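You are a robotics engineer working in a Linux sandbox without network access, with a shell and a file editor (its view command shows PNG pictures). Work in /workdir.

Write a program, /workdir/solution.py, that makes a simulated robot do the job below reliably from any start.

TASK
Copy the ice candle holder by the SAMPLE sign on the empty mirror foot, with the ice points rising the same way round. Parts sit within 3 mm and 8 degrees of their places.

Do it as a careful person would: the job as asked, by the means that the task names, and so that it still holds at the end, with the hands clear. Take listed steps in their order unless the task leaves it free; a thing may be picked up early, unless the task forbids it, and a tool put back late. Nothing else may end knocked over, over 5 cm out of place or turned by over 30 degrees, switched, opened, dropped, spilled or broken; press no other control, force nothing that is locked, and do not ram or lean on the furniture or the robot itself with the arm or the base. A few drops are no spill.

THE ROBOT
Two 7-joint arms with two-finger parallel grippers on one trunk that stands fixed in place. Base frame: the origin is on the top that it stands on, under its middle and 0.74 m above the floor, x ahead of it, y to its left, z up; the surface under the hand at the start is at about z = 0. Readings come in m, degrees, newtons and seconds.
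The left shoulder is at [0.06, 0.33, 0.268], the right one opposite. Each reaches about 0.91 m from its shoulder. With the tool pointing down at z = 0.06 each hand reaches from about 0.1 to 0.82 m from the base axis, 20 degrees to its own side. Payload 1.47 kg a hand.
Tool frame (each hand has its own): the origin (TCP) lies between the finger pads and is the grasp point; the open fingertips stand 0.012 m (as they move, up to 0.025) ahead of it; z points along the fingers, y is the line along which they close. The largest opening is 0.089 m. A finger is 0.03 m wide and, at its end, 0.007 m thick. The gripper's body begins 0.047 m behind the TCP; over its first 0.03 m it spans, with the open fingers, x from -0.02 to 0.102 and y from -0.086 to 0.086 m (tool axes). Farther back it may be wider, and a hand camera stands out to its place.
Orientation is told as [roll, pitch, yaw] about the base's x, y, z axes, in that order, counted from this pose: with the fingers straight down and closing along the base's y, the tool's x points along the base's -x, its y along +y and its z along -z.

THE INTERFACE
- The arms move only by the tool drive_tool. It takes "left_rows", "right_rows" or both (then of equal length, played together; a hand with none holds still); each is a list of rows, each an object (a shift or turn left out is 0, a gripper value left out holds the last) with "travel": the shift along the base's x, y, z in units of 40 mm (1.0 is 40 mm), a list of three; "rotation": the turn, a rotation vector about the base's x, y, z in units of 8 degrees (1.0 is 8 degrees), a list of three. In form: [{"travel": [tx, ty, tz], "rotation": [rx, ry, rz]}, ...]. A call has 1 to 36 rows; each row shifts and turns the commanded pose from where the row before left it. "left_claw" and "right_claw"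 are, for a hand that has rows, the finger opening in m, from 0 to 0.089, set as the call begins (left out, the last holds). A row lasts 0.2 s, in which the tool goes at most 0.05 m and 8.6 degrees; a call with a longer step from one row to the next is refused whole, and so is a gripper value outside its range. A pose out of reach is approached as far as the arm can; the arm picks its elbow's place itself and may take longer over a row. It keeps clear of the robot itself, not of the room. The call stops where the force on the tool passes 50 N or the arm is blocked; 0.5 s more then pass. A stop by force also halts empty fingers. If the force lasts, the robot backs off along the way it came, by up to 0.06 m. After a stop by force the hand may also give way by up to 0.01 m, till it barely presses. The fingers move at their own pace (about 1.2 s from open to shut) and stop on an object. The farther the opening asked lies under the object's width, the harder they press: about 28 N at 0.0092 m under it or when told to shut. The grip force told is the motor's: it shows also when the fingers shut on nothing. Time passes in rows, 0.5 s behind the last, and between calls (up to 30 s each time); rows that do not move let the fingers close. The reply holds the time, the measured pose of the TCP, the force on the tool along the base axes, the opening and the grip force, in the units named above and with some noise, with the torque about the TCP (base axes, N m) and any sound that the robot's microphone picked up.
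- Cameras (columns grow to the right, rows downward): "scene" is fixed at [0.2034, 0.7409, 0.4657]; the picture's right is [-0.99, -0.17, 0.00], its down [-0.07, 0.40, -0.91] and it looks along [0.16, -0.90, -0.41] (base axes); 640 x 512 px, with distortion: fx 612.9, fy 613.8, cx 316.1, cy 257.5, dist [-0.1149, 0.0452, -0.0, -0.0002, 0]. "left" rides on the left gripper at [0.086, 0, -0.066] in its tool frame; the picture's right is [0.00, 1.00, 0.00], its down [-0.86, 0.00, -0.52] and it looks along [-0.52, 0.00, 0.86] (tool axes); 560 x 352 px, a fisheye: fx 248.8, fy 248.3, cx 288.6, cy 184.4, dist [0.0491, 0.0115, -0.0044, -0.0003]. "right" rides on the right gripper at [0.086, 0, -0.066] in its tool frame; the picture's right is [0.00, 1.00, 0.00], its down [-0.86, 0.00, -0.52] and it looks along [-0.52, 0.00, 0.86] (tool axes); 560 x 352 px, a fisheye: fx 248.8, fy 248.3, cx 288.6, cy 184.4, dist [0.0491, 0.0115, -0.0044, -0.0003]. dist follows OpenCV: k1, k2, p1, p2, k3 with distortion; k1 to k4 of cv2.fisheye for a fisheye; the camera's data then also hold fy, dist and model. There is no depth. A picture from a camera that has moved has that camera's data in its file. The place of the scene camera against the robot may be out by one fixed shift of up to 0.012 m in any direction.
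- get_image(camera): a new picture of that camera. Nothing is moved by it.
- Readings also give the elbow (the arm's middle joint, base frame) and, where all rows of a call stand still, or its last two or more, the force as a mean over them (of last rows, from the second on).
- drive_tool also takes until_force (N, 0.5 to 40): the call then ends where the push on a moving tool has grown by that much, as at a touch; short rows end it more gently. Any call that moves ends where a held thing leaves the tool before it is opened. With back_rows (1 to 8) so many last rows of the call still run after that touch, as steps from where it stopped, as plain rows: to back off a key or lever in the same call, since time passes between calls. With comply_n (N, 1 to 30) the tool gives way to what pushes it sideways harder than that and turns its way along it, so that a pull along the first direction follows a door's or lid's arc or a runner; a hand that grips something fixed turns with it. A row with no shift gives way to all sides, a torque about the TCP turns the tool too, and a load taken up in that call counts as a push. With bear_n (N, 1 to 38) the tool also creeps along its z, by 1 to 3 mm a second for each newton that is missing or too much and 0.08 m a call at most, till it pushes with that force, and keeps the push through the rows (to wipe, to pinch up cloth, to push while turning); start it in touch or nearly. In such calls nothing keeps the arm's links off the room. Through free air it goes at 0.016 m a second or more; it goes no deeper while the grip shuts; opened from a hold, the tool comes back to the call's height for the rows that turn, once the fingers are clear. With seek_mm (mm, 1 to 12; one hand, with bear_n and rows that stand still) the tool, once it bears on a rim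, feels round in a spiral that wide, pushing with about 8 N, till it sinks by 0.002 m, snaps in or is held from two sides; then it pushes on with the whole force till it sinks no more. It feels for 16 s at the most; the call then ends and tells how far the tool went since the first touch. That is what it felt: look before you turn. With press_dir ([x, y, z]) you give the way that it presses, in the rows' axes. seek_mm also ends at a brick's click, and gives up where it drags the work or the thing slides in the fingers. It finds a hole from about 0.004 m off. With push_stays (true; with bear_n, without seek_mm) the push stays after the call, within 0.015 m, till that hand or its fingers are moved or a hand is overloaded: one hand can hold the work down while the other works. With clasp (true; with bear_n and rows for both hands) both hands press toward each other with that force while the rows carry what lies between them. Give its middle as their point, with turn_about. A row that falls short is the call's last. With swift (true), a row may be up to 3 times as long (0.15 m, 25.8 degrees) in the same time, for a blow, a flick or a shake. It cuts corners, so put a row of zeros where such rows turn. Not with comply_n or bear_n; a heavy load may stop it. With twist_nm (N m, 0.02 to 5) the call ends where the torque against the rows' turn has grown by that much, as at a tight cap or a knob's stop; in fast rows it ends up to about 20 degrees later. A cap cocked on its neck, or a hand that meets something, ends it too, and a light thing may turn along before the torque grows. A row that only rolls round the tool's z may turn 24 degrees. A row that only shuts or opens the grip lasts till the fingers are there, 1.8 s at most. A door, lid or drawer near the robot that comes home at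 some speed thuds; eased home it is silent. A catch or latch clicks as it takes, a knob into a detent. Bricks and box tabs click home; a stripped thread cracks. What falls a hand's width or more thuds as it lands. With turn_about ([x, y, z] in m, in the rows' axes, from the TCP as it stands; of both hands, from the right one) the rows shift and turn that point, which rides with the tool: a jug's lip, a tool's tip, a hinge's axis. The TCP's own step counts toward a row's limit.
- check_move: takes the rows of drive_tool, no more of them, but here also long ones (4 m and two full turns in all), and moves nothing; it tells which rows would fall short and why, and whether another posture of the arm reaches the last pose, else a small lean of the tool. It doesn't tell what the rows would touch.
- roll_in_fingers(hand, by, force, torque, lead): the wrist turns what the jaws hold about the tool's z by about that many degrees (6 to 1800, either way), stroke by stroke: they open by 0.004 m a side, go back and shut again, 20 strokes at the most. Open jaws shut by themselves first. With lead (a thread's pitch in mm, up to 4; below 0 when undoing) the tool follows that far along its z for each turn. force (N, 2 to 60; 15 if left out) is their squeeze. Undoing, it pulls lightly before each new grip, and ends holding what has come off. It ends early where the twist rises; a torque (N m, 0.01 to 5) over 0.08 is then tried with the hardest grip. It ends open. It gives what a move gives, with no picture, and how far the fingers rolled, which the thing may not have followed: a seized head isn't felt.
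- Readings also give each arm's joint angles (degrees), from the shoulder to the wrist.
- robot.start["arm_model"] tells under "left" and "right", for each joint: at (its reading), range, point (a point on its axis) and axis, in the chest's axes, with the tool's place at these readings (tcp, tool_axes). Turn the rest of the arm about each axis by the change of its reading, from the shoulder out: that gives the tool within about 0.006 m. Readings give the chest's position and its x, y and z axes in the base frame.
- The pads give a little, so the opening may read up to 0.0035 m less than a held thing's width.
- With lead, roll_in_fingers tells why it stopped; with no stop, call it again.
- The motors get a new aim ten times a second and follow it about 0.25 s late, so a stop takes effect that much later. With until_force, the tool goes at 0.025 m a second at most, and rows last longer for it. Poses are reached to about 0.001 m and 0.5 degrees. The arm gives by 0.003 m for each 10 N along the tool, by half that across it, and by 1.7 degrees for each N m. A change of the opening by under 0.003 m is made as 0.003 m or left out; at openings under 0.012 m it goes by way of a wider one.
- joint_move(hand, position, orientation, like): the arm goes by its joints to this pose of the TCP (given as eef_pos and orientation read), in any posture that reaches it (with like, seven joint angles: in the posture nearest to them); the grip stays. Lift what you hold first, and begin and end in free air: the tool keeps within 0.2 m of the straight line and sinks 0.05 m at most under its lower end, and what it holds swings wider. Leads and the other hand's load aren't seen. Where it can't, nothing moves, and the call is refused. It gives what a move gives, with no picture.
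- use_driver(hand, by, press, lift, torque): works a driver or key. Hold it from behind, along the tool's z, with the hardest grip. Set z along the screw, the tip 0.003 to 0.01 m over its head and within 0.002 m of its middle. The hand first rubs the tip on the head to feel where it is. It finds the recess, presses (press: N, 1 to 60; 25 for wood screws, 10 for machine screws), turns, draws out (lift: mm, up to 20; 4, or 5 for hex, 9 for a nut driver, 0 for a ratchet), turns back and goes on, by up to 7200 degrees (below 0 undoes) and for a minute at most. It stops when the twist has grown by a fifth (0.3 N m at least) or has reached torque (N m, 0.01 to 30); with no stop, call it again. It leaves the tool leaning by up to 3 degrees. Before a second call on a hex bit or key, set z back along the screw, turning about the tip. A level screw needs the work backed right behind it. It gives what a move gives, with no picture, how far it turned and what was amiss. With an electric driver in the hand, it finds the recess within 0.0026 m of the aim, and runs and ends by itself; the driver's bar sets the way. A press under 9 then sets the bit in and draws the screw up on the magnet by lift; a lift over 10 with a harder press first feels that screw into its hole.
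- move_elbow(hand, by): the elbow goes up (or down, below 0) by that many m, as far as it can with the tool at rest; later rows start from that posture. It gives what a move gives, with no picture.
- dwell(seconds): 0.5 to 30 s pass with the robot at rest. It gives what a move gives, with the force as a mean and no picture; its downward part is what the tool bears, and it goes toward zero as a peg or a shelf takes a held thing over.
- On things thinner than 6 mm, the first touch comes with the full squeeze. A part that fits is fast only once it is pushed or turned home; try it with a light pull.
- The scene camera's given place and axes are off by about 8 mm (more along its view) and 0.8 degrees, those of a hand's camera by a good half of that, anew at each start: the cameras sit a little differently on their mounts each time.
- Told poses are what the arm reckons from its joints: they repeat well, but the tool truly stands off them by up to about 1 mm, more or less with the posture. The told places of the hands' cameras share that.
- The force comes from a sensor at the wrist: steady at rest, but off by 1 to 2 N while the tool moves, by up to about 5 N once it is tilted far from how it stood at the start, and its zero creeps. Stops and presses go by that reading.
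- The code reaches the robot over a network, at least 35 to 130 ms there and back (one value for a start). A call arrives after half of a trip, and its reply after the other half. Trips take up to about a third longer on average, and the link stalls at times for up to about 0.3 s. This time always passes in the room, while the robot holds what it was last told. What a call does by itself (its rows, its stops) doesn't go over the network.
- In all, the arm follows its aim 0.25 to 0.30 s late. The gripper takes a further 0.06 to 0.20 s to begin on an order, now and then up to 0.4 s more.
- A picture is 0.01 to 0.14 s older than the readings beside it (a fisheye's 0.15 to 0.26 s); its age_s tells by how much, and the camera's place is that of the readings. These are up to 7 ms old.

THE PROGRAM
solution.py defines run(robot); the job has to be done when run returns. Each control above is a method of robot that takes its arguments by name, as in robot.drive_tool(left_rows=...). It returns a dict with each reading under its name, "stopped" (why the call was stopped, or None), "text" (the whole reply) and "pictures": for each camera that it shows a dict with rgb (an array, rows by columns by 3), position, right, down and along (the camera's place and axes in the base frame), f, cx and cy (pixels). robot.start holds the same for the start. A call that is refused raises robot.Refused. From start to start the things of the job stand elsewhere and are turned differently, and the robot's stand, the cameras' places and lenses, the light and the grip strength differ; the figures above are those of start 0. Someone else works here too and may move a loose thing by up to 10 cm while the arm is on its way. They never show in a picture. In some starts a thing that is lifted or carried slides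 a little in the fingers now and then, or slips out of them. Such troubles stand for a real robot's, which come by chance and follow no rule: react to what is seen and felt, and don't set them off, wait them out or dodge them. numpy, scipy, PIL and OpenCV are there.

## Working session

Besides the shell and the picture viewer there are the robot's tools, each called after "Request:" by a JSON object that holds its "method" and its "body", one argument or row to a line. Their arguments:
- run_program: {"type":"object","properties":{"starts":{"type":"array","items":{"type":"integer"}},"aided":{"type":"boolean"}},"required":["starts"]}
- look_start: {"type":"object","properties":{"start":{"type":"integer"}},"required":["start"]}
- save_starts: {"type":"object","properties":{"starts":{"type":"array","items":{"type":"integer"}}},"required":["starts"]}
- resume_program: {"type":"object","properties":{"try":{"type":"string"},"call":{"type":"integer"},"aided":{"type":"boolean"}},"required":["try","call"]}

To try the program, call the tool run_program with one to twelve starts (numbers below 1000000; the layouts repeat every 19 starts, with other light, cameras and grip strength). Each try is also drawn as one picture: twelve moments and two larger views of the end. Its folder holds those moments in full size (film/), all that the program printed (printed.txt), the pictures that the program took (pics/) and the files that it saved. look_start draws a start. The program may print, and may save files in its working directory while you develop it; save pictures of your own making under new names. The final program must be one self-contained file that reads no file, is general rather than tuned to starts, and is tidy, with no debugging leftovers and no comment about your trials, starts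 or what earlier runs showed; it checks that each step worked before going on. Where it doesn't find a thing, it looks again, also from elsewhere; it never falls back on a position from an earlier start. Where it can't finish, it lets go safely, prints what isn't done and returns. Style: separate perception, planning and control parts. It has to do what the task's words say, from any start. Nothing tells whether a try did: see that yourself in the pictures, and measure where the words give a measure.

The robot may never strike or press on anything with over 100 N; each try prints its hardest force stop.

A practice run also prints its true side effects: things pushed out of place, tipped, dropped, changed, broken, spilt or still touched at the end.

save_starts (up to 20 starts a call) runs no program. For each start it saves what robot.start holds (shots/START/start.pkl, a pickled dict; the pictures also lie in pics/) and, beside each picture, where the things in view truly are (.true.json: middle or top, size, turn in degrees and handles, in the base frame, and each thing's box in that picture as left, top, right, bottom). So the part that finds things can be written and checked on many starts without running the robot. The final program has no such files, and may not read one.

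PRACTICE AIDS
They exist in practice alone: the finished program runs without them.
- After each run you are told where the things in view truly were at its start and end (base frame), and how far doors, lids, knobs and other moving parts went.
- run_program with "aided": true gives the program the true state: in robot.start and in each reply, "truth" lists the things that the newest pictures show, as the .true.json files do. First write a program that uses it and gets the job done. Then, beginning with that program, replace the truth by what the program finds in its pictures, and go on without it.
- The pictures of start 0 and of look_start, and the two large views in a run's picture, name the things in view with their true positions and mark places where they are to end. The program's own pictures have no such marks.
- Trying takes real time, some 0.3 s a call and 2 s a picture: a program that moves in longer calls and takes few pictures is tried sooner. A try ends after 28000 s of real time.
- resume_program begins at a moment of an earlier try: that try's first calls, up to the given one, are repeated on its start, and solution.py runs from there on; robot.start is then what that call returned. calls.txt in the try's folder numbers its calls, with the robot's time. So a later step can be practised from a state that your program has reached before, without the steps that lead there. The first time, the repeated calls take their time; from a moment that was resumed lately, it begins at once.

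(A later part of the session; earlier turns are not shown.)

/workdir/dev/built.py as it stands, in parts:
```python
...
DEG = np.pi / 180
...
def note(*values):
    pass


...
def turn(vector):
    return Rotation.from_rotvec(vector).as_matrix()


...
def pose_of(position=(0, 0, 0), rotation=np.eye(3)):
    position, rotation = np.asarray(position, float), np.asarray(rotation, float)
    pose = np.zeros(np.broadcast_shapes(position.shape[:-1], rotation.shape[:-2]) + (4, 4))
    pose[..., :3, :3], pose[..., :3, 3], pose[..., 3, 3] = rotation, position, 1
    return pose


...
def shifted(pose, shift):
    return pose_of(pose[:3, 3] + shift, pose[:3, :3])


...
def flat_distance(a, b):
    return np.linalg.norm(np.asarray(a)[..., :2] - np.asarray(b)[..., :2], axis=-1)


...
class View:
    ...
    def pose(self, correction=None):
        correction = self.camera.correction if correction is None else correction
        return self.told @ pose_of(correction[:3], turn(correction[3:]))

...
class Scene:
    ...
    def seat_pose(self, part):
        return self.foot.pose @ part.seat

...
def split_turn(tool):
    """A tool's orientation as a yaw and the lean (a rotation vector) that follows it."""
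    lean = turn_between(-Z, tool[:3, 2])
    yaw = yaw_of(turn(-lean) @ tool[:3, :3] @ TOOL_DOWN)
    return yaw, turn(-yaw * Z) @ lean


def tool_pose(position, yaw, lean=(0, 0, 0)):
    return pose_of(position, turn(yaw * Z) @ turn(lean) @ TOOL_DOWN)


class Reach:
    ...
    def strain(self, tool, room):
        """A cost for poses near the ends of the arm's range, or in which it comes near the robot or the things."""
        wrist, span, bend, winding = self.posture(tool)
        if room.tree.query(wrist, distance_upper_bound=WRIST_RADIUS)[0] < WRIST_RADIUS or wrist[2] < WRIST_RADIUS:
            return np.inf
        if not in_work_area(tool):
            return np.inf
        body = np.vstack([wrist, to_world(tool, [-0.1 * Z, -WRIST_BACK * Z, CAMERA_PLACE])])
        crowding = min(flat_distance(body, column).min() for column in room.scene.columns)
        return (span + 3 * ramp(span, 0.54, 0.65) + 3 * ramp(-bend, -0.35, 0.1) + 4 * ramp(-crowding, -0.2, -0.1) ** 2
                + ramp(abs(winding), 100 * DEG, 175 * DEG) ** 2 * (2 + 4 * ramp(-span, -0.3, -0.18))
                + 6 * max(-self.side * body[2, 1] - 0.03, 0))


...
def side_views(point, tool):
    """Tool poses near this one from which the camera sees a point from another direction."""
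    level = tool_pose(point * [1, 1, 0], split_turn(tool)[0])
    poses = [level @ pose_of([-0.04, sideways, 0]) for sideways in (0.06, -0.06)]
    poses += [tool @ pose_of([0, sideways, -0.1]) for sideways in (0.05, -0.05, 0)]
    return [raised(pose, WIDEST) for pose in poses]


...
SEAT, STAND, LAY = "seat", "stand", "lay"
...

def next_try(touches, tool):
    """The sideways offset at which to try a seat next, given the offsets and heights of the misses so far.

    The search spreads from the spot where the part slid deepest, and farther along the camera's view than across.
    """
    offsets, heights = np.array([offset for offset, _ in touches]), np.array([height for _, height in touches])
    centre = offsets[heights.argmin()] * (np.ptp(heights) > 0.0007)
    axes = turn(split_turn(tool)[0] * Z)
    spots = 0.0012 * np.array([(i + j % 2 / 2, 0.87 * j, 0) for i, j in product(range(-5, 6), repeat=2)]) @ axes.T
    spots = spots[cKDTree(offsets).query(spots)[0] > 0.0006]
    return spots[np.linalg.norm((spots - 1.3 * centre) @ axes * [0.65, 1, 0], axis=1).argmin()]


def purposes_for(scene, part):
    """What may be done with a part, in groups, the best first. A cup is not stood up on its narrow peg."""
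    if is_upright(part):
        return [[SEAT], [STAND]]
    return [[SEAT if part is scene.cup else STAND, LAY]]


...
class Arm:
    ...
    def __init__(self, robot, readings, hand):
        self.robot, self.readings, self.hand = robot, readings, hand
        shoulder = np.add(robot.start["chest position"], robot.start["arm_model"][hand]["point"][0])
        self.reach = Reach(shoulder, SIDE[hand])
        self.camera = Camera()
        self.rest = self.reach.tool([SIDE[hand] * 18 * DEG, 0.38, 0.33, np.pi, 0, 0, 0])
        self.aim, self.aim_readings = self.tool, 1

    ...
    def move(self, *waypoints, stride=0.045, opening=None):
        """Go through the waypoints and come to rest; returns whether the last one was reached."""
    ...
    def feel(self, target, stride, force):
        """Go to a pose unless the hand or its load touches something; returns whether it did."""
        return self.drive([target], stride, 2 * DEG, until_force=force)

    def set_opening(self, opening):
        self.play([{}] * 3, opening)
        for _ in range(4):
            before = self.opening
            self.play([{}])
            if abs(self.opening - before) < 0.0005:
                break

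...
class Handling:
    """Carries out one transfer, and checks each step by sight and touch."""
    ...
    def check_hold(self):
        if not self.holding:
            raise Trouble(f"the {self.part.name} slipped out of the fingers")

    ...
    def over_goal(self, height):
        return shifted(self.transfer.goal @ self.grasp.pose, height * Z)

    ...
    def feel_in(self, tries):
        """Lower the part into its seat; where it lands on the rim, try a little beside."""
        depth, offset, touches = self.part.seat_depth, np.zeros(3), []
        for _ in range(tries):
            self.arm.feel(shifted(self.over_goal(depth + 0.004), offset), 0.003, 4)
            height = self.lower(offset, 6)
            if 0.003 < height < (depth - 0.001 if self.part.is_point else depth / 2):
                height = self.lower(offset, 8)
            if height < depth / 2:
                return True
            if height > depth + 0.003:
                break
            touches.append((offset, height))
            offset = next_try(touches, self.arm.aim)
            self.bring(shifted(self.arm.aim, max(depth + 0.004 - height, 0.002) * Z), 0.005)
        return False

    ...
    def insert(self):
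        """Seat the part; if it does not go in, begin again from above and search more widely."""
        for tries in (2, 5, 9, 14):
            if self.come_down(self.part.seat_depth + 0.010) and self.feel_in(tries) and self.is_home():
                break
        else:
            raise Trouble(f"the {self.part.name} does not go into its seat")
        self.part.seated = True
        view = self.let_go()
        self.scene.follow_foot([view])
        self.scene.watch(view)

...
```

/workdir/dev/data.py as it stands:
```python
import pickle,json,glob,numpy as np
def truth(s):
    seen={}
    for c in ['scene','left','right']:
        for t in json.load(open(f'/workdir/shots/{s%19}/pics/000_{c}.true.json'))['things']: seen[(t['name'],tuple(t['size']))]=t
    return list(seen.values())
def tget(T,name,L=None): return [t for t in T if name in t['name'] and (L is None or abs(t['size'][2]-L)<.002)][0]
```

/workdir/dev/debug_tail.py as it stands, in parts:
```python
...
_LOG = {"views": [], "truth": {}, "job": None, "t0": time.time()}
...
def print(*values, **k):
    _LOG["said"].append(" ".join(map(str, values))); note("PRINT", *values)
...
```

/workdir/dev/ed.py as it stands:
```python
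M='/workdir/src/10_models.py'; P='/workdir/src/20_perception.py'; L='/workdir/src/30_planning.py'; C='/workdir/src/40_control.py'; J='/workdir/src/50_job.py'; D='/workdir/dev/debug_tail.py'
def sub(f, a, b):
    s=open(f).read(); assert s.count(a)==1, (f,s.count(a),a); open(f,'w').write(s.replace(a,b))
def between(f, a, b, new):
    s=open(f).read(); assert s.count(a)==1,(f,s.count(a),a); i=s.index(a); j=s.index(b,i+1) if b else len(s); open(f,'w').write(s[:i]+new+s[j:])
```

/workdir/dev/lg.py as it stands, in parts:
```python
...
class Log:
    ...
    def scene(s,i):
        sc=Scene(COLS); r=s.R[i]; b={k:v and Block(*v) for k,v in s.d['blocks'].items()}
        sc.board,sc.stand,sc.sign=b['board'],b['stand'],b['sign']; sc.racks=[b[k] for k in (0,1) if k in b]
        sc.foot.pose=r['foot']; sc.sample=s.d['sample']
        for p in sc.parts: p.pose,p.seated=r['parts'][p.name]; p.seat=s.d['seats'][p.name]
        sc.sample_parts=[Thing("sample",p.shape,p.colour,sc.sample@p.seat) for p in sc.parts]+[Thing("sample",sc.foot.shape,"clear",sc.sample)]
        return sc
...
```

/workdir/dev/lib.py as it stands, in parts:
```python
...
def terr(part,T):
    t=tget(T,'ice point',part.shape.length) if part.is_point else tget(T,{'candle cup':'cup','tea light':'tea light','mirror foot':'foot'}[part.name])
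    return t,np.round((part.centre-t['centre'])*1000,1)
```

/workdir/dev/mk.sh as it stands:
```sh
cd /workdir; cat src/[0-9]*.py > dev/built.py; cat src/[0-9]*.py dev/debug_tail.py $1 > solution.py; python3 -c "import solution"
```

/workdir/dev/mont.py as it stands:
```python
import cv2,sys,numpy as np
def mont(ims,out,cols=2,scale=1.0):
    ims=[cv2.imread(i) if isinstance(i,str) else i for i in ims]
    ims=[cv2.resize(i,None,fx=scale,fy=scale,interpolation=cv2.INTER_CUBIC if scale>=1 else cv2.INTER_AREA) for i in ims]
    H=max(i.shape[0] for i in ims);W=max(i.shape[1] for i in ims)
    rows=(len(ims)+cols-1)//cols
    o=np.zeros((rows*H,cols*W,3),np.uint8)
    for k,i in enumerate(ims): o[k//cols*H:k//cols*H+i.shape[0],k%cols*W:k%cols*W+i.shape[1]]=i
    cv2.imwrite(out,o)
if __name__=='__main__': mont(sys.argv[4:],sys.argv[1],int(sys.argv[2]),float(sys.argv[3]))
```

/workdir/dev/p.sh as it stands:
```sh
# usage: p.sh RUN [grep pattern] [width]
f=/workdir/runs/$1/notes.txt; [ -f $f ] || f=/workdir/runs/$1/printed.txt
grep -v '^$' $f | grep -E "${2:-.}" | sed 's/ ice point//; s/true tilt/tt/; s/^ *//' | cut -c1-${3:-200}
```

View /workdir/v/a.png

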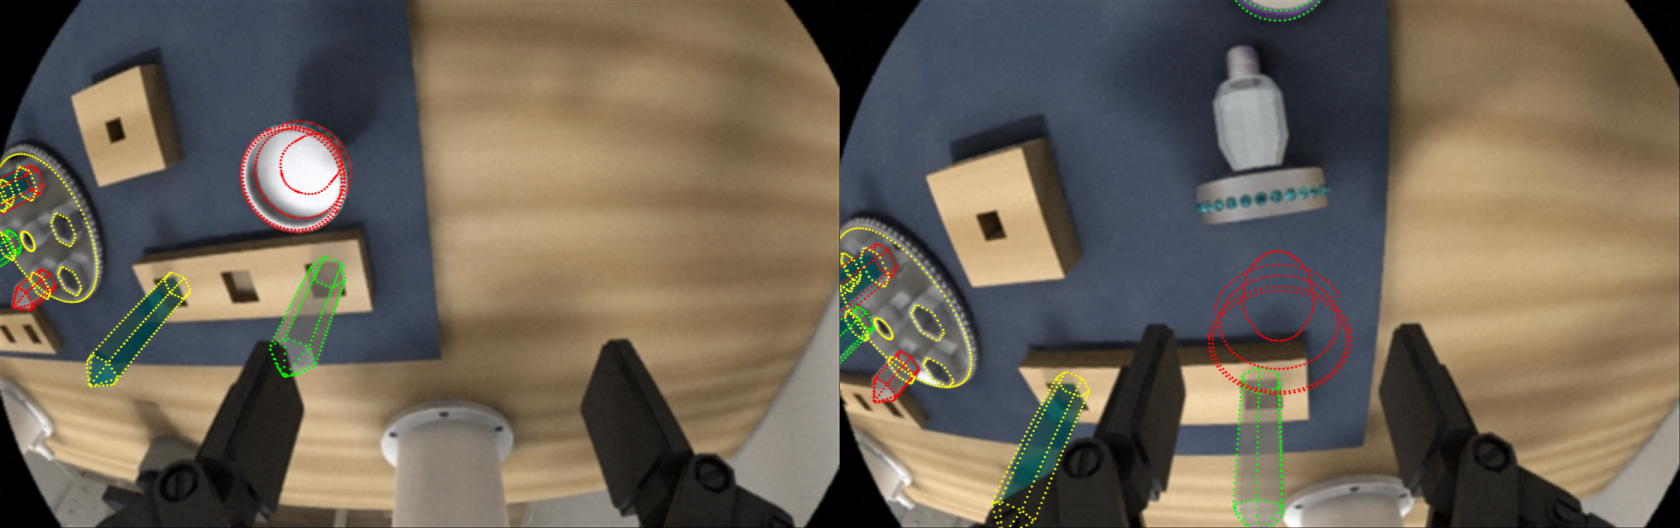

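View /workdir/v/b.png

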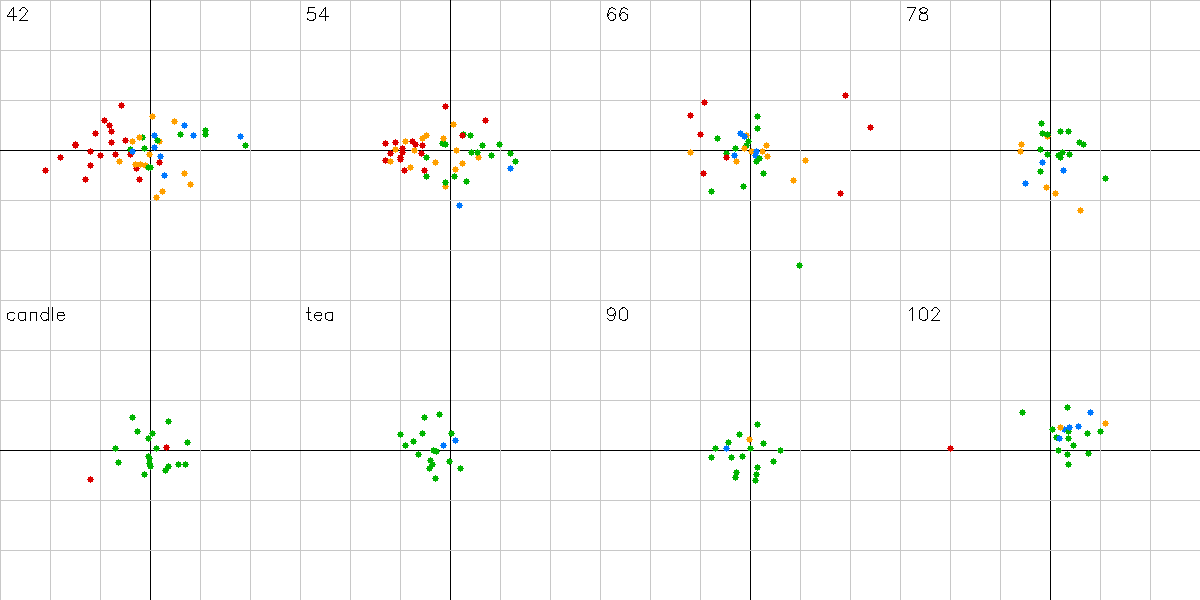

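```bash
cd /workdir/dev && export OMP_NUM_THREADS=1 && cat > t28.py <<'EOF'
from lg import *
R={}
for run in sys.argv[1:]:
    L=Log(run)
    for i,r in enumerate(L.R[:-3]):
        if not r.get('held') or L.R[i-1].get('held'): continue
        n=L.R[i+2]; sc=L.scene(i+3); p=[p for p in sc.parts if p.name==r['held'][0]][0]
        load=replace(p,pose=n['tool']@r['held'][1]); nom=replace(p,pose=n['tool']@r['nominal'][1])
        if flat_distance(load.pose[:3,3],sc.seat_pose(p)[:3,3])>0.005 or load.pose[2,3]>0.11: continue
        ax=turn(split_turn(n['tool'])[0]*Z)
        R.setdefault(p.name[:6],[]).append(np.r_[terr(load,n['truth'])[1]@ax,terr(nom,n['truth'])[1]@ax,(terr(sc.foot,n['truth'])[1]@ax)[:2]])
for k,a in R.items():
    a=np.array(a); print(k,len(a),'load',np.median(a[:,:3],0),'nominal',np.median(a[:,3:6],0),'foot',np.median(a[:,6:],0),'rel',np.median(a[:,:2]-a[:,6:],0),(a[:,:2]-a[:,6:]).std(0))
EOF
python3 t28.py $(ls ../runs | grep -E '^01[02]'); sh p.sh 010_start8 | awk '$1>=180 && $1<=200' | cut -c1-220
```

```text
42 mm  28 load [0.3  0.57 0.4 ] nominal [0.11 0.18 0.3 ] foot [-0.16  0.47] rel [ 0.43 -0.  ] [0.49 0.49]
54 mm  26 load [0.45 0.48 0.35] nominal [0.35 0.1  0.25] foot [-0.01  0.6 ] rel [ 0.52 -0.32] [0.44 0.5 ]
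66 mm  22 load [0.36 0.23 0.4 ] nominal [ 0.14 -0.07  0.3 ] foot [0.26 0.14] rel [0.21 0.04] [0.59 0.37]
78 mm  21 load [0.5  0.15 0.4 ] nominal [ 0.34 -0.14  0.2 ] foot [ 0.26 -0.  ] rel [0.39 0.11] [0.59 0.46]
candle 18 load [0.41 0.3  0.6 ] nominal [0.35 0.02 0.75] foot [-0.25  0.38] rel [ 0.76 -0.04] [0.34 0.46]
tea li 18 load [0.64 0.4  0.95] nominal [0.55 0.05 0.4 ] foot [-0.46  0.72] rel [ 1.05 -0.46] [0.33 0.58]
90 mm  18 load [ 0.27 -0.    0.5 ] nominal [ 0.26 -0.09  0.4 ] foot [-0.37 -0.23] rel [0.61 0.34] [0.57 0.41]
102 mm 19 load [0.66 0.18 0.3 ] nominal [0.58 0.09 0.3 ] foot [0.56 0.27] rel [0.3  0.38] [0.37 0.51]
184 v27 stopped  [-0.50 -0.10 1.6] [0.08 -0.06 -0.02]
184 v27 down [-0.48 -0.14 0.80]
188 v28 foot [0.35 0.45 0.00] -0.3299 0.7807
188 v28 plan 66 mm clear lay 1302 left lay cost 8.29 open 0.041 len 0.026 pick [142.2 -223.3 30.3] yaw 178 lean [0.82 -18.9] place [319.7 202.8 38.1] yaw 60 lean [0.00 -20.0]
188 v28 check left 7 left hand would fall short: row 4, 5 (row 4: the arm would meet the other arm; short by 0.087 m and 3.0 degrees; another posture o
194 v29 close 0.9525 0.5955 66 mm cle at [119.3 -222.0 11.5] tilt 92.2 | err [1.3 0.99 1.5] tt 90 up [-0.84 0.55 -0.04]
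196 v29 short [-61.4 70.8 -26.2] [0.20 0.00 0.30] clock: 195.8
197 v29 moved again [-61.4 70.8 -26.1] [72.3 9.8 15.8 119.1 -3.2 51.6 87.6] [-0.10 0.00 0.40] clock: 196.6
197 v29 TROUBLE the left arm was stopped on its way
197 v29 PRINT Setback: the left arm was stopped on its way.
197 v29 short [0.10 0.00 -8.7] [-0.50 -0.10 0.10] clock: 197.4
198 v29 moved again [0.10 0.10 -8.6] [72.2 9.5 15.8 118.9 -3.0 52.0 87.5] [-0.30 0.10 0.20] clock: 198.3
```

```bash
cd /workdir/dev && export OMP_NUM_THREADS=1 && cat > /tmp/e6.py <<'EOF'
from ed import *
between(L,'def next_try','def purposes_for','''def next_try(touches, tool):
    """The sideways offset at which to try a seat next, given the offsets and heights of the misses so far.

    Distances are least sure along the camera's view, so the search begins and spreads that way; it goes on
    from the spot where the part slid deepest.
    """
    axes = turn(split_turn(tool)[0] * Z)
    spots = 0.0011 * np.array([(i + (j + 1) % 2 / 2, 0.87 * j, 0) for i, j in product(range(-5, 6), repeat=2)]) @ axes.T
    centre = 0.0005 * axes[:, 0]
    if touches:
        offsets, heights = (np.array(values) for values in zip(*touches))
        spots = spots[cKDTree(offsets).query(spots)[0] > 0.0006]
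        if np.ptp(heights) > 0.0007:
            centre += 1.3 * (offsets[heights.argmin()] - centre)
    return spots[np.linalg.norm((spots - centre) @ axes * [0.7, 1, 0] - 0.0001 * X, axis=1).argmin()]


''')
between(C,'        depth, offset, touches = self.part','            self.arm.feel(shifted(self.over_goal(depth','''        depth, touches = self.part.seat_depth, []
        for _ in range(tries):
            offset = next_try(touches, self.arm.aim)
''')
sub(C,'''            touches.append((offset, height))
            offset = next_try(touches, self.arm.aim)
''','''            touches.append((offset, height))
''')
sub(C,'for tries in (2, 5, 9, 14):','for tries in (3, 7, 14):')
sub(C,'SIDE[hand] * 18 * DEG, 0.38, 0.33','SIDE[hand] * 28 * DEG, 0.36, 0.33')
sub(L,'+ 6 * max(-self.side * body[2, 1] - 0.03, 0))','+ np.interp(-self.side * body[2, 1], (0.03, 0.12, 0.6), (0, 0.5, 8)))')
sub(L,'''    poses = [level @ pose_of([-0.04, sideways, 0]) for sideways in (0.06, -0.06)]
''','''    poses = sorted((level @ pose_of([-0.04, sideways, 0]) for sideways in (0.06, -0.06)), key=lambda p: abs(p[1, 3]))
''')
EOF
PYTHONPATH=. python3 /tmp/e6.py; python3 - <<'EOF'
from lib import *
t=[]
for k in range(8):
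    o=next_try(t,tool_pose([0,0,0],0)); print(o*1000); t.append((o,0.009))
EOF
cat > x3.py <<'EOF'


# forced drops
_DROPS = {"plan": None, "n": 0}
_bring = Handling.bring
def _drop_bring(self, target, stride):
    job = _LOG["job"]
    if _DROPS["plan"] is None:
        rng = _DROPS["rng"] = np.random.default_rng(int(abs(job.scene.foot.pose[0, 3]) * 1e7))
        _DROPS["plan"] = [job.order[i].name for i in (rng.choice([1, 2, 3]), 4, 5, rng.choice([6, 7]))]
    rng = _DROPS["rng"]
    if stride == 0.03 and self.part.name in _DROPS["plan"] and self.transfer.purpose == SEAT:
        last = flat_distance(target[:3, 3], self.over_goal(0)[:3, 3]) < 0.002
        if last or rng.random() < 0.5:
            _DROPS["plan"].remove(self.part.name)
            path = self.arm.path([target], 0.02, 8 * DEG); k = int(rng.uniform(0.1, 1.1) * len(path))
            self.arm.move(path[min(k, len(path) - 1)], stride=0.03)
            note("FORCED DROP", self.load, flat_distance(self.load.centre, job.scene.foot.centre))
            w = self.arm.opening; self.arm.set_opening(w + 0.008); self.arm.set_opening(w - 0.011)
            self.check_hold()
    _bring(self, target, stride)
Handling.bring = _drop_bring
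EOF
sh mk.sh dev/x3.py
```

```text
[0.55 0.   0.  ]
[1.65 0.   0.  ]
[-0.55  0.    0.  ]
[ 1.1   -0.957  0.   ]
[1.1   0.957 0.   ]
[ 0.    -0.957  0.   ]
[0.    0.957 0.   ]
[ 2.2   -0.957  0.   ]
```

Request:
{"method": "run_program", "body": {
  "starts": [41,42,45,51,54,55,56,48],
  "aided": true
}}

```text
start 41: the program ran to its end; ended at 1028 s after 592 calls; force stops 0; side effects: none; picture: runs/013_start41/film.png
truly, at the start (base frame, m): empty mirror foot middle [0.363, 0.015, 0.02], turned -90.0 degrees; stemmed candle cup middle [0.365, -0.214, 0.039], turned 98.0 degrees; purple tea light middle [0.482, -0.243, 0.028], turned -142.0 degrees; clear ice point middle [0.194, 0.119, 0.021], turned -3.0 degrees; teal ice point middle [0.196, 0.255, 0.027], turned 131.0 degrees; clear ice point middle [0.201, -0.136, 0.033], turned 173.0 degrees; teal ice point middle [0.264, 0.078, 0.047], turned -156.0 degrees; clear ice point middle [0.298, -0.23, 0.057], turned -90.0 degrees; teal ice point middle [0.298, -0.11, 0.063], turned -90.0 degrees; finished ice candle holder middle [0.453, 0.18, 0.064], turned -90.0 degrees; sample sign middle [0.338, 0.21, 0.022], turned -90.0 degrees; goblet stand middle [0.413, -0.12, 0.018], turned -90.0 degrees; left ice rack middle [0.263, 0.18, 0.016], turned -90.0 degrees; right ice rack middle [0.298, -0.17, 0.016], turned -90.0 degrees; blue project board middle [0.373, 0.015, 0.004], turned -90.0 degrees
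truly, at the end (base frame, m): empty mirror foot middle [0.363, 0.015, 0.02], turned -90.0 degrees; stemmed candle cup middle [0.363, 0.015, 0.05], turned 90.0 degrees; purple tea light middle [0.364, 0.015, 0.09], turned 148.0 degrees; clear ice point middle [0.321, 0.04, 0.04], turned -30.0 degrees; teal ice point middle [0.363, 0.063, 0.046], turned 150.0 degrees; clear ice point middle [0.404, 0.04, 0.052], turned 151.0 degrees; teal ice point middle [0.405, -0.009, 0.058], turned 90.0 degrees; clear ice point middle [0.363, -0.033, 0.064], turned 30.0 degrees; teal ice point middle [0.321, -0.009, 0.07], turned -89.0 degrees; red tape gun middle [0.162, 0.699, 0.029], turned 10.0 degrees; sample sign middle [0.338, 0.21, 0.022], turned -90.0 degrees; finished ice candle holder middle [0.453, 0.18, 0.064], turned -90.0 degrees
real 1385 s, 175 pictures Setback: the 78 mm teal ice point slipped out of the fingers. | Setback: the candle cup slipped out of the fingers. | Setback: the mirror foot is no longer where it was. | Setback: the tea light slipped out of the fingers. | Setback: the 90 mm clear ice point slipped out of the fingers. | Setback: the left arm was stopped on its way. | The candle holder is built.

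start 42: the program ran to its end; ended at 1029 s after 580 calls; force stops 0; side effects: none; picture: runs/013_start42/film.png
truly, at the start (base frame, m): empty mirror foot middle [0.363, 0.013, 0.02], turned -89.0 degrees; stemmed candle cup middle [0.406, -0.254, 0.039], turned 162.0 degrees; purple tea light middle [0.496, -0.242, 0.028], turned 53.0 degrees; clear ice point middle [0.304, 0.136, 0.029], turned -13.0 degrees; teal ice point middle [0.277, 0.314, 0.035], turned -116.0 degrees; clear ice point middle [0.224, -0.157, 0.041], turned 3.0 degrees; teal ice point middle [0.221, 0.114, 0.047], turned -19.0 degrees; clear ice point middle [0.301, -0.233, 0.057], turned -89.0 degrees; teal ice point middle [0.299, -0.113, 0.063], turned -89.0 degrees; finished ice candle holder middle [0.451, 0.179, 0.064], turned -89.0 degrees; sample sign middle [0.336, 0.207, 0.022], turned -89.0 degrees; goblet stand middle [0.415, -0.122, 0.018], turned -89.0 degrees; left ice rack middle [0.261, 0.177, 0.016], turned -89.0 degrees; right ice rack middle [0.3, -0.173, 0.016], turned -89.0 degrees; blue project board middle [0.373, 0.013, 0.004], turned -89.0 degrees
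truly, at the end (base frame, m): empty mirror foot middle [0.363, 0.013, 0.02], turned -89.0 degrees; stemmed candle cup middle [0.361, 0.016, 0.044], turned 179.0 degrees; purple tea light middle [0.496, -0.242, 0.028], turned 53.0 degrees; clear ice point middle [0.321, 0.037, 0.04], turned -29.0 degrees; teal ice point middle [0.362, 0.061, 0.046], turned -89.0 degrees; clear ice point middle [0.404, 0.037, 0.052], turned 31.0 degrees; teal ice point middle [0.405, -0.011, 0.058], turned -30.0 degrees; clear ice point middle [0.364, -0.035, 0.064], turned -89.0 degrees; teal ice point middle [0.322, -0.011, 0.07], turned -90.0 degrees; red tape gun middle [0.162, 0.699, 0.029], turned 10.0 degrees; sample sign middle [0.336, 0.207, 0.022], turned -89.0 degrees; finished ice candle holder middle [0.451, 0.179, 0.064], turned -89.0 degrees
real 1311 s, 196 pictures Setback: the 54 mm teal ice point slipped out of the fingers. | Setback: the candle cup slipped out of the fingers. | Setback: the candle cup is not in sight. | Setback: the candle cup is not in sight. | Setback: the candle cup is not in sight. | Setback: the candle cup is not in sight. | Setback: the candle cup is not in sight. | Setback: the candle cup is not in sight. | Setback: the candle cup is not in sight. | Setback: the 102 mm teal ice point slipped out of the fingers. | Not done. Not in place: candle cup, tea light.

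start 45: the program ran to its end; ended at 1061 s after 557 calls; force stops 0; side effects: none; picture: runs/013_start45/film.png
truly, at the start (base frame, m): empty mirror foot middle [0.364, 0.022, 0.02], turned -90.0 degrees; stemmed candle cup middle [0.388, -0.271, 0.039], turned -115.0 degrees; purple tea light middle [0.478, -0.269, 0.028], turned 20.0 degrees; clear ice point middle [0.181, 0.173, 0.021], turned 47.0 degrees; teal ice point middle [0.245, 0.297, 0.035], turned 103.0 degrees; clear ice point middle [0.233, -0.167, 0.041], turned 46.0 degrees; teal ice point middle [0.25, 0.079, 0.047], turned 103.0 degrees; clear ice point middle [0.299, -0.223, 0.057], turned -90.0 degrees; teal ice point middle [0.299, -0.103, 0.063], turned -90.0 degrees; finished ice candle holder middle [0.454, 0.187, 0.064], turned -90.0 degrees; goblet stand middle [0.414, -0.113, 0.018], turned -90.0 degrees; sample sign middle [0.339, 0.217, 0.022], turned -90.0 degrees; right ice rack middle [0.299, -0.163, 0.016], turned -90.0 degrees; left ice rack middle [0.264, 0.187, 0.016], turned -90.0 degrees; blue project board middle [0.374, 0.022, 0.004], turned -90.0 degrees
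truly, at the end (base frame, m): empty mirror foot middle [0.364, 0.022, 0.02], turned -90.0 degrees; stemmed candle cup middle [0.308, -0.038, 0.024], turned -161.0 degrees; purple tea light middle [0.478, -0.269, 0.028], turned 20.0 degrees; clear ice point middle [0.322, 0.046, 0.04], turned 30.0 degrees; teal ice point middle [0.336, -0.1, 0.018], turned -147.0 degrees; clear ice point middle [0.405, 0.046, 0.052], turned 30.0 degrees; teal ice point middle [0.405, -0.002, 0.058], turned 90.0 degrees; clear ice point middle [0.299, -0.223, 0.057], turned -90.0 degrees; teal ice point middle [0.299, -0.103, 0.063], turned -90.0 degrees; red tape gun middle [0.162, 0.699, 0.029], turned 10.0 degrees; sample sign middle [0.339, 0.217, 0.022], turned -90.0 degrees; finished ice candle holder middle [0.454, 0.187, 0.064], turned -90.0 degrees
real 1374 s, 194 pictures  slipped out of the fingers. | Setback: neither hand can take the 54 mm teal ice point. | Setback: neither hand can take the 54 mm teal ice point. | Setback: neither hand can take the 54 mm teal ice point. | Setback: neither hand can take the 54 mm teal ice point. | Setback: neither hand can take the 54 mm teal ice point. | Setback: neither hand can take the 54 mm teal ice point. | Setback: the candle cup slipped out of the fingers. | Setback: neither hand can take the candle cup. | Setback: neither hand can take the candle cup. | Setback: neither hand can take the candle cup. | Not done. Not in place: 54 mm teal ice point, 90 mm clear ice point, 102 mm teal ice point, candle cup, tea light.

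start 51: the program ran to its end; ended at 1143 s after 648 calls; force stops 0; side effects: none; picture: runs/013_start51/film.png
truly, at the start (base frame, m): empty mirror foot middle [0.363, 0.015, 0.02], turned -90.0 degrees; stemmed candle cup middle [0.481, -0.158, 0.039], turned 121.0 degrees; purple tea light middle [0.392, -0.233, 0.028], turned 170.0 degrees; clear ice point middle [0.225, 0.137, 0.029], turned 162.0 degrees; teal ice point middle [0.177, 0.226, 0.027], turned -11.0 degrees; clear ice point middle [0.249, -0.157, 0.041], turned 141.0 degrees; teal ice point middle [0.215, 0.032, 0.047], turned -7.0 degrees; clear ice point middle [0.298, -0.23, 0.057], turned -90.0 degrees; teal ice point middle [0.298, -0.11, 0.063], turned -90.0 degrees; finished ice candle holder middle [0.453, 0.18, 0.064], turned -90.0 degrees; goblet stand middle [0.413, -0.12, 0.018], turned -90.0 degrees; right ice rack middle [0.298, -0.17, 0.016], turned -90.0 degrees; sample sign middle [0.338, 0.21, 0.022], turned -90.0 degrees; left ice rack middle [0.263, 0.18, 0.016], turned -90.0 degrees; blue project board middle [0.373, 0.015, 0.004], turned -90.0 degrees
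truly, at the end (base frame, m): empty mirror foot middle [0.363, 0.015, 0.02], turned -90.0 degrees; stemmed candle cup middle [0.242, -0.002, 0.039], turned 85.0 degrees; purple tea light middle [0.392, -0.233, 0.028], turned 170.0 degrees; clear ice point middle [0.322, 0.039, 0.04], turned 150.0 degrees; teal ice point middle [0.363, 0.063, 0.046], turned 30.0 degrees; clear ice point middle [0.405, 0.039, 0.052], turned 150.0 degrees; teal ice point middle [0.404, -0.009, 0.058], turned 29.0 degrees; clear ice point middle [0.363, -0.033, 0.064], turned 90.0 degrees; teal ice point middle [0.322, -0.009, 0.07], turned -90.0 degrees; red tape gun middle [0.162, 0.699, 0.029], turned 10.0 degrees; sample sign middle [0.338, 0.21, 0.022], turned -90.0 degrees; finished ice candle holder middle [0.453, 0.18, 0.064], turned -90.0 degrees
real 1500 s, 211 pictures Setback: the 66 mm clear ice point slipped out of the fingers. | Setback: the candle cup slipped out of the fingers. | Setback: neither hand can take the candle cup. | Setback: neither hand can take the candle cup. | Setback: neither hand can take the candle cup. | Setback: neither hand can take the candle cup. | Setback: the 102 mm teal ice point slipped out of the fingers. | Setback: neither hand can take the candle cup. | Setback: neither hand can take the candle cup. | Setback: the 90 mm clear ice point slipped out of the fingers. | Not done. Not in place: candle cup, tea light.

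start 54: the program ran to its end; ended at 1082 s after 606 calls; force stops 0; side effects: none; picture: runs/013_start54/film.png
truly, at the start (base frame, m): empty mirror foot middle [0.358, 0.029, 0.02], turned -91.0 degrees; stemmed candle cup middle [0.473, -0.221, 0.039], turned -128.0 degrees; purple tea light middle [0.352, -0.247, 0.028], turned -110.0 degrees; clear ice point middle [0.26, 0.196, 0.033], turned -91.0 degrees; teal ice point middle [0.308, 0.284, 0.035], turned -94.0 degrees; clear ice point middle [0.291, -0.155, 0.045], turned -91.0 degrees; teal ice point middle [0.229, 0.076, 0.047], turned -114.0 degrees; clear ice point middle [0.29, -0.215, 0.057], turned -91.0 degrees; teal ice point middle [0.291, -0.095, 0.063], turned -91.0 degrees; goblet stand middle [0.406, -0.106, 0.018], turned -91.0 degrees; right ice rack middle [0.291, -0.155, 0.016], turned -91.0 degrees; finished ice candle holder middle [0.45, 0.193, 0.064], turned -91.0 degrees; sample sign middle [0.335, 0.225, 0.022], turned -91.0 degrees; left ice rack middle [0.26, 0.196, 0.016], turned -91.0 degrees; blue project board middle [0.368, 0.029, 0.004], turned -91.0 degrees
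truly, at the end (base frame, m): empty mirror foot middle [0.358, 0.029, 0.02], turned -91.0 degrees; stemmed candle cup middle [0.457, -0.244, 0.039], turned 146.0 degrees; purple tea light middle [0.352, -0.247, 0.028], turned -110.0 degrees; clear ice point middle [0.317, 0.054, 0.04], turned -90.0 degrees; teal ice point middle [0.358, 0.078, 0.046], turned -91.0 degrees; clear ice point middle [0.399, 0.053, 0.052], turned -91.0 degrees; teal ice point middle [0.399, 0.005, 0.058], turned -91.0 degrees; clear ice point middle [0.357, -0.018, 0.064], turned -91.0 degrees; teal ice point middle [0.316, 0.006, 0.07], turned -90.0 degrees; red tape gun middle [0.162, 0.699, 0.029], turned 10.0 degrees; sample sign middle [0.335, 0.225, 0.022], turned -91.0 degrees; finished ice candle holder middle [0.45, 0.193, 0.064], turned -91.0 degrees
real 1376 s, 199 pictures Setback: the 66 mm clear ice point slipped out of the fingers. | Setback: the candle cup slipped out of the fingers. | Setback: neither hand can take the candle cup. | Setback: neither hand can take the candle cup. | Setback: neither hand can take the candle cup. | Setback: neither hand can take the candle cup. | Setback: neither hand can take the candle cup. | Setback: neither hand can take the candle cup. | Setback: neither hand can take the candle cup. | Setback: the 102 mm teal ice point slipped out of the fingers. | Not done. Not in place: candle cup, tea light.

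start 55: the program ran to its end; ended at 1121 s after 632 calls; force stops 0; side effects: none; picture: runs/013_start55/film.png
truly, at the start (base frame, m): empty mirror foot middle [0.354, 0.025, 0.02], turned -89.0 degrees; stemmed candle cup middle [0.501, -0.155, 0.039], turned -169.0 degrees; purple tea light middle [0.392, -0.295, 0.025], turned -76.0 degrees; clear ice point middle [0.215, 0.196, 0.029], turned 162.0 degrees; teal ice point middle [0.26, 0.325, 0.035], turned -137.0 degrees; clear ice point middle [0.234, -0.128, 0.041], turned 76.0 degrees; teal ice point middle [0.212, 0.132, 0.047], turned 37.0 degrees; clear ice point middle [0.292, -0.22, 0.057], turned -89.0 degrees; teal ice point middle [0.29, -0.1, 0.063], turned -89.0 degrees; goblet stand middle [0.405, -0.109, 0.018], turned -89.0 degrees; finished ice candle holder middle [0.442, 0.191, 0.064], turned -89.0 degrees; right ice rack middle [0.291, -0.16, 0.016], turned -89.0 degrees; sample sign middle [0.327, 0.22, 0.022], turned -89.0 degrees; left ice rack middle [0.252, 0.189, 0.016], turned -89.0 degrees; blue project board middle [0.364, 0.026, 0.004], turned -89.0 degrees
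truly, at the end (base frame, m): empty mirror foot middle [0.354, 0.026, 0.02], turned -89.0 degrees; stemmed candle cup middle [0.354, 0.025, 0.05], turned -170.0 degrees; purple tea light middle [0.354, 0.025, 0.09], turned 22.0 degrees; clear ice point middle [0.312, 0.049, 0.04], turned 151.0 degrees; teal ice point middle [0.353, 0.074, 0.046], turned -30.0 degrees; clear ice point middle [0.395, 0.05, 0.052], turned 90.0 degrees; teal ice point middle [0.395, 0.002, 0.058], turned 30.0 degrees; clear ice point middle [0.355, -0.022, 0.064], turned -90.0 degrees; teal ice point middle [0.312, 0.001, 0.07], turned -90.0 degrees; red tape gun middle [0.162, 0.699, 0.029], turned 10.0 degrees; sample sign middle [0.361, 0.21, 0.022], turned -111.0 degrees; finished ice candle holder middle [0.442, 0.191, 0.064], turned -89.0 degrees
real 1508 s, 179 pictures Setback: the 54 mm teal ice point slipped out of the fingers. | Setback: the left arm was stopped on its way. | Setback: the candle cup slipped out of the fingers. | Setback: the mirror foot is no longer where it was. | Setback: the tea light slipped out of the fingers. | Setback: the 90 mm clear ice point slipped out of the fingers. | The candle holder is built.

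start 56: the program ran to its end; ended at 1082 s after 629 calls; force stops 0; side effects: none; picture: runs/013_start56/film.png
truly, at the start (base frame, m): empty mirror foot middle [0.323, -0.018, 0.02], turned -88.0 degrees; stemmed candle cup middle [0.467, -0.263, 0.039], turned -71.0 degrees; purple tea light middle [0.461, -0.192, 0.028], turned 118.0 degrees; clear ice point middle [0.141, 0.176, 0.021], turned 136.0 degrees; teal ice point middle [0.139, 0.242, 0.027], turned -130.0 degrees; clear ice point middle [0.191, -0.234, 0.041], turned 37.0 degrees; teal ice point middle [0.174, 0.108, 0.047], turned 49.0 degrees; clear ice point middle [0.265, -0.265, 0.057], turned -88.0 degrees; teal ice point middle [0.262, -0.145, 0.063], turned -88.0 degrees; finished ice candle holder middle [0.408, 0.149, 0.064], turned -88.0 degrees; goblet stand middle [0.377, -0.152, 0.018], turned -88.0 degrees; sample sign middle [0.292, 0.176, 0.022], turned -88.0 degrees; right ice rack middle [0.264, -0.205, 0.016], turned -88.0 degrees; left ice rack middle [0.218, 0.143, 0.016], turned -88.0 degrees; blue project board middle [0.333, -0.018, 0.004], turned -88.0 degrees
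truly, at the end (base frame, m): empty mirror foot middle [0.323, -0.018, 0.02], turned -88.0 degrees; stemmed candle cup middle [0.331, -0.149, 0.024], turned -4.0 degrees; purple tea light middle [0.461, -0.192, 0.028], turned 118.0 degrees; clear ice point middle [0.281, 0.004, 0.04], turned 152.0 degrees; teal ice point middle [0.322, 0.03, 0.046], turned -148.0 degrees; clear ice point middle [0.364, 0.007, 0.052], turned -29.0 degrees; teal ice point middle [0.365, -0.041, 0.058], turned 31.0 degrees; clear ice point middle [0.324, -0.066, 0.064], turned -88.0 degrees; teal ice point middle [0.282, -0.044, 0.07], turned -88.0 degrees; red tape gun middle [0.112, 0.649, 0.029], turned 10.0 degrees; right ice rack middle [0.263, -0.206, 0.016], turned -88.0 degrees
real 1458 s, 200 pictures Setback: the 54 mm teal ice point slipped out of the fingers. | Setback: the candle cup slipped out of the fingers. | Setback: neither hand can take the candle cup. | Setback: neither hand can take the candle cup. | Setback: neither hand can take the candle cup. | Setback: neither hand can take the candle cup. | Setback: neither hand can take the candle cup. | Setback: the 90 mm clear ice point slipped out of the fingers. | Setback: the 102 mm teal ice point slipped out of the fingers. | Not done. Not in place: candle cup, tea light.

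start 48: the program ran to its end; ended at 1400 s after 774 calls; force stops 0; side effects: none; picture: runs/013_start48/film.png
truly, at the start (base frame, m): empty mirror foot middle [0.363, 0.015, 0.02], turned -90.0 degrees; stemmed candle cup middle [0.445, -0.302, 0.031], turned 148.0 degrees; purple tea light middle [0.387, -0.215, 0.028], turned -15.0 degrees; clear ice point middle [0.184, 0.217, 0.021], turned 44.0 degrees; teal ice point middle [0.171, 0.268, 0.027], turned 48.0 degrees; clear ice point middle [0.225, -0.156, 0.041], turned -130.0 degrees; teal ice point middle [0.188, 0.113, 0.039], turned -62.0 degrees; clear ice point middle [0.298, -0.23, 0.057], turned -90.0 degrees; teal ice point middle [0.298, -0.11, 0.063], turned -90.0 degrees; finished ice candle holder middle [0.453, 0.18, 0.064], turned -90.0 degrees; sample sign middle [0.338, 0.21, 0.022], turned -90.0 degrees; goblet stand middle [0.413, -0.12, 0.018], turned -90.0 degrees; left ice rack middle [0.263, 0.18, 0.016], turned -90.0 degrees; blue project board middle [0.373, 0.015, 0.004], turned -90.0 degrees; right ice rack middle [0.298, -0.17, 0.016], turned -90.0 degrees
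truly, at the end (base frame, m): empty mirror foot middle [0.363, 0.015, 0.02], turned -90.0 degrees; stemmed candle cup middle [0.363, 0.015, 0.05], turned 27.0 degrees; purple tea light middle [0.364, 0.015, 0.09], turned 176.0 degrees; clear ice point middle [0.321, 0.039, 0.04], turned 30.0 degrees; teal ice point middle [0.403, -0.06, 0.018], turned 154.0 degrees; clear ice point middle [0.404, 0.039, 0.052], turned -150.0 degrees; teal ice point middle [0.405, -0.009, 0.058], turned -90.0 degrees; clear ice point middle [0.293, -0.041, 0.053], turned -90.0 degrees; teal ice point middle [0.301, -0.108, 0.063], turned -91.0 degrees; red tape gun middle [0.162, 0.699, 0.029], turned 10.0 degrees; sample sign middle [0.338, 0.21, 0.022], turned -90.0 degrees; finished ice candle holder middle [0.453, 0.18, 0.064], turned -90.0 degrees
real 1801 s, 245 pictures he 54 mm teal ice point. | Setback: neither hand can take the 54 mm teal ice point. | Setback: neither hand can take the 54 mm teal ice point. | Setback: neither hand can take the 54 mm teal ice point. | Setback: neither hand can take the 54 mm teal ice point. | Setback: neither hand can take the 54 mm teal ice point. | Setback: neither hand can take the 54 mm teal ice point. | Setback: the candle cup slipped out of the fingers. | Setback: the tea light slipped out of the fingers. | Setback: the tea light met something on its way down. | Setback: the 90 mm clear ice point slipped out of the fingers. | Not done. Not in place: 54 mm teal ice point, 90 mm clear ice point, 102 mm teal ice point.
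```

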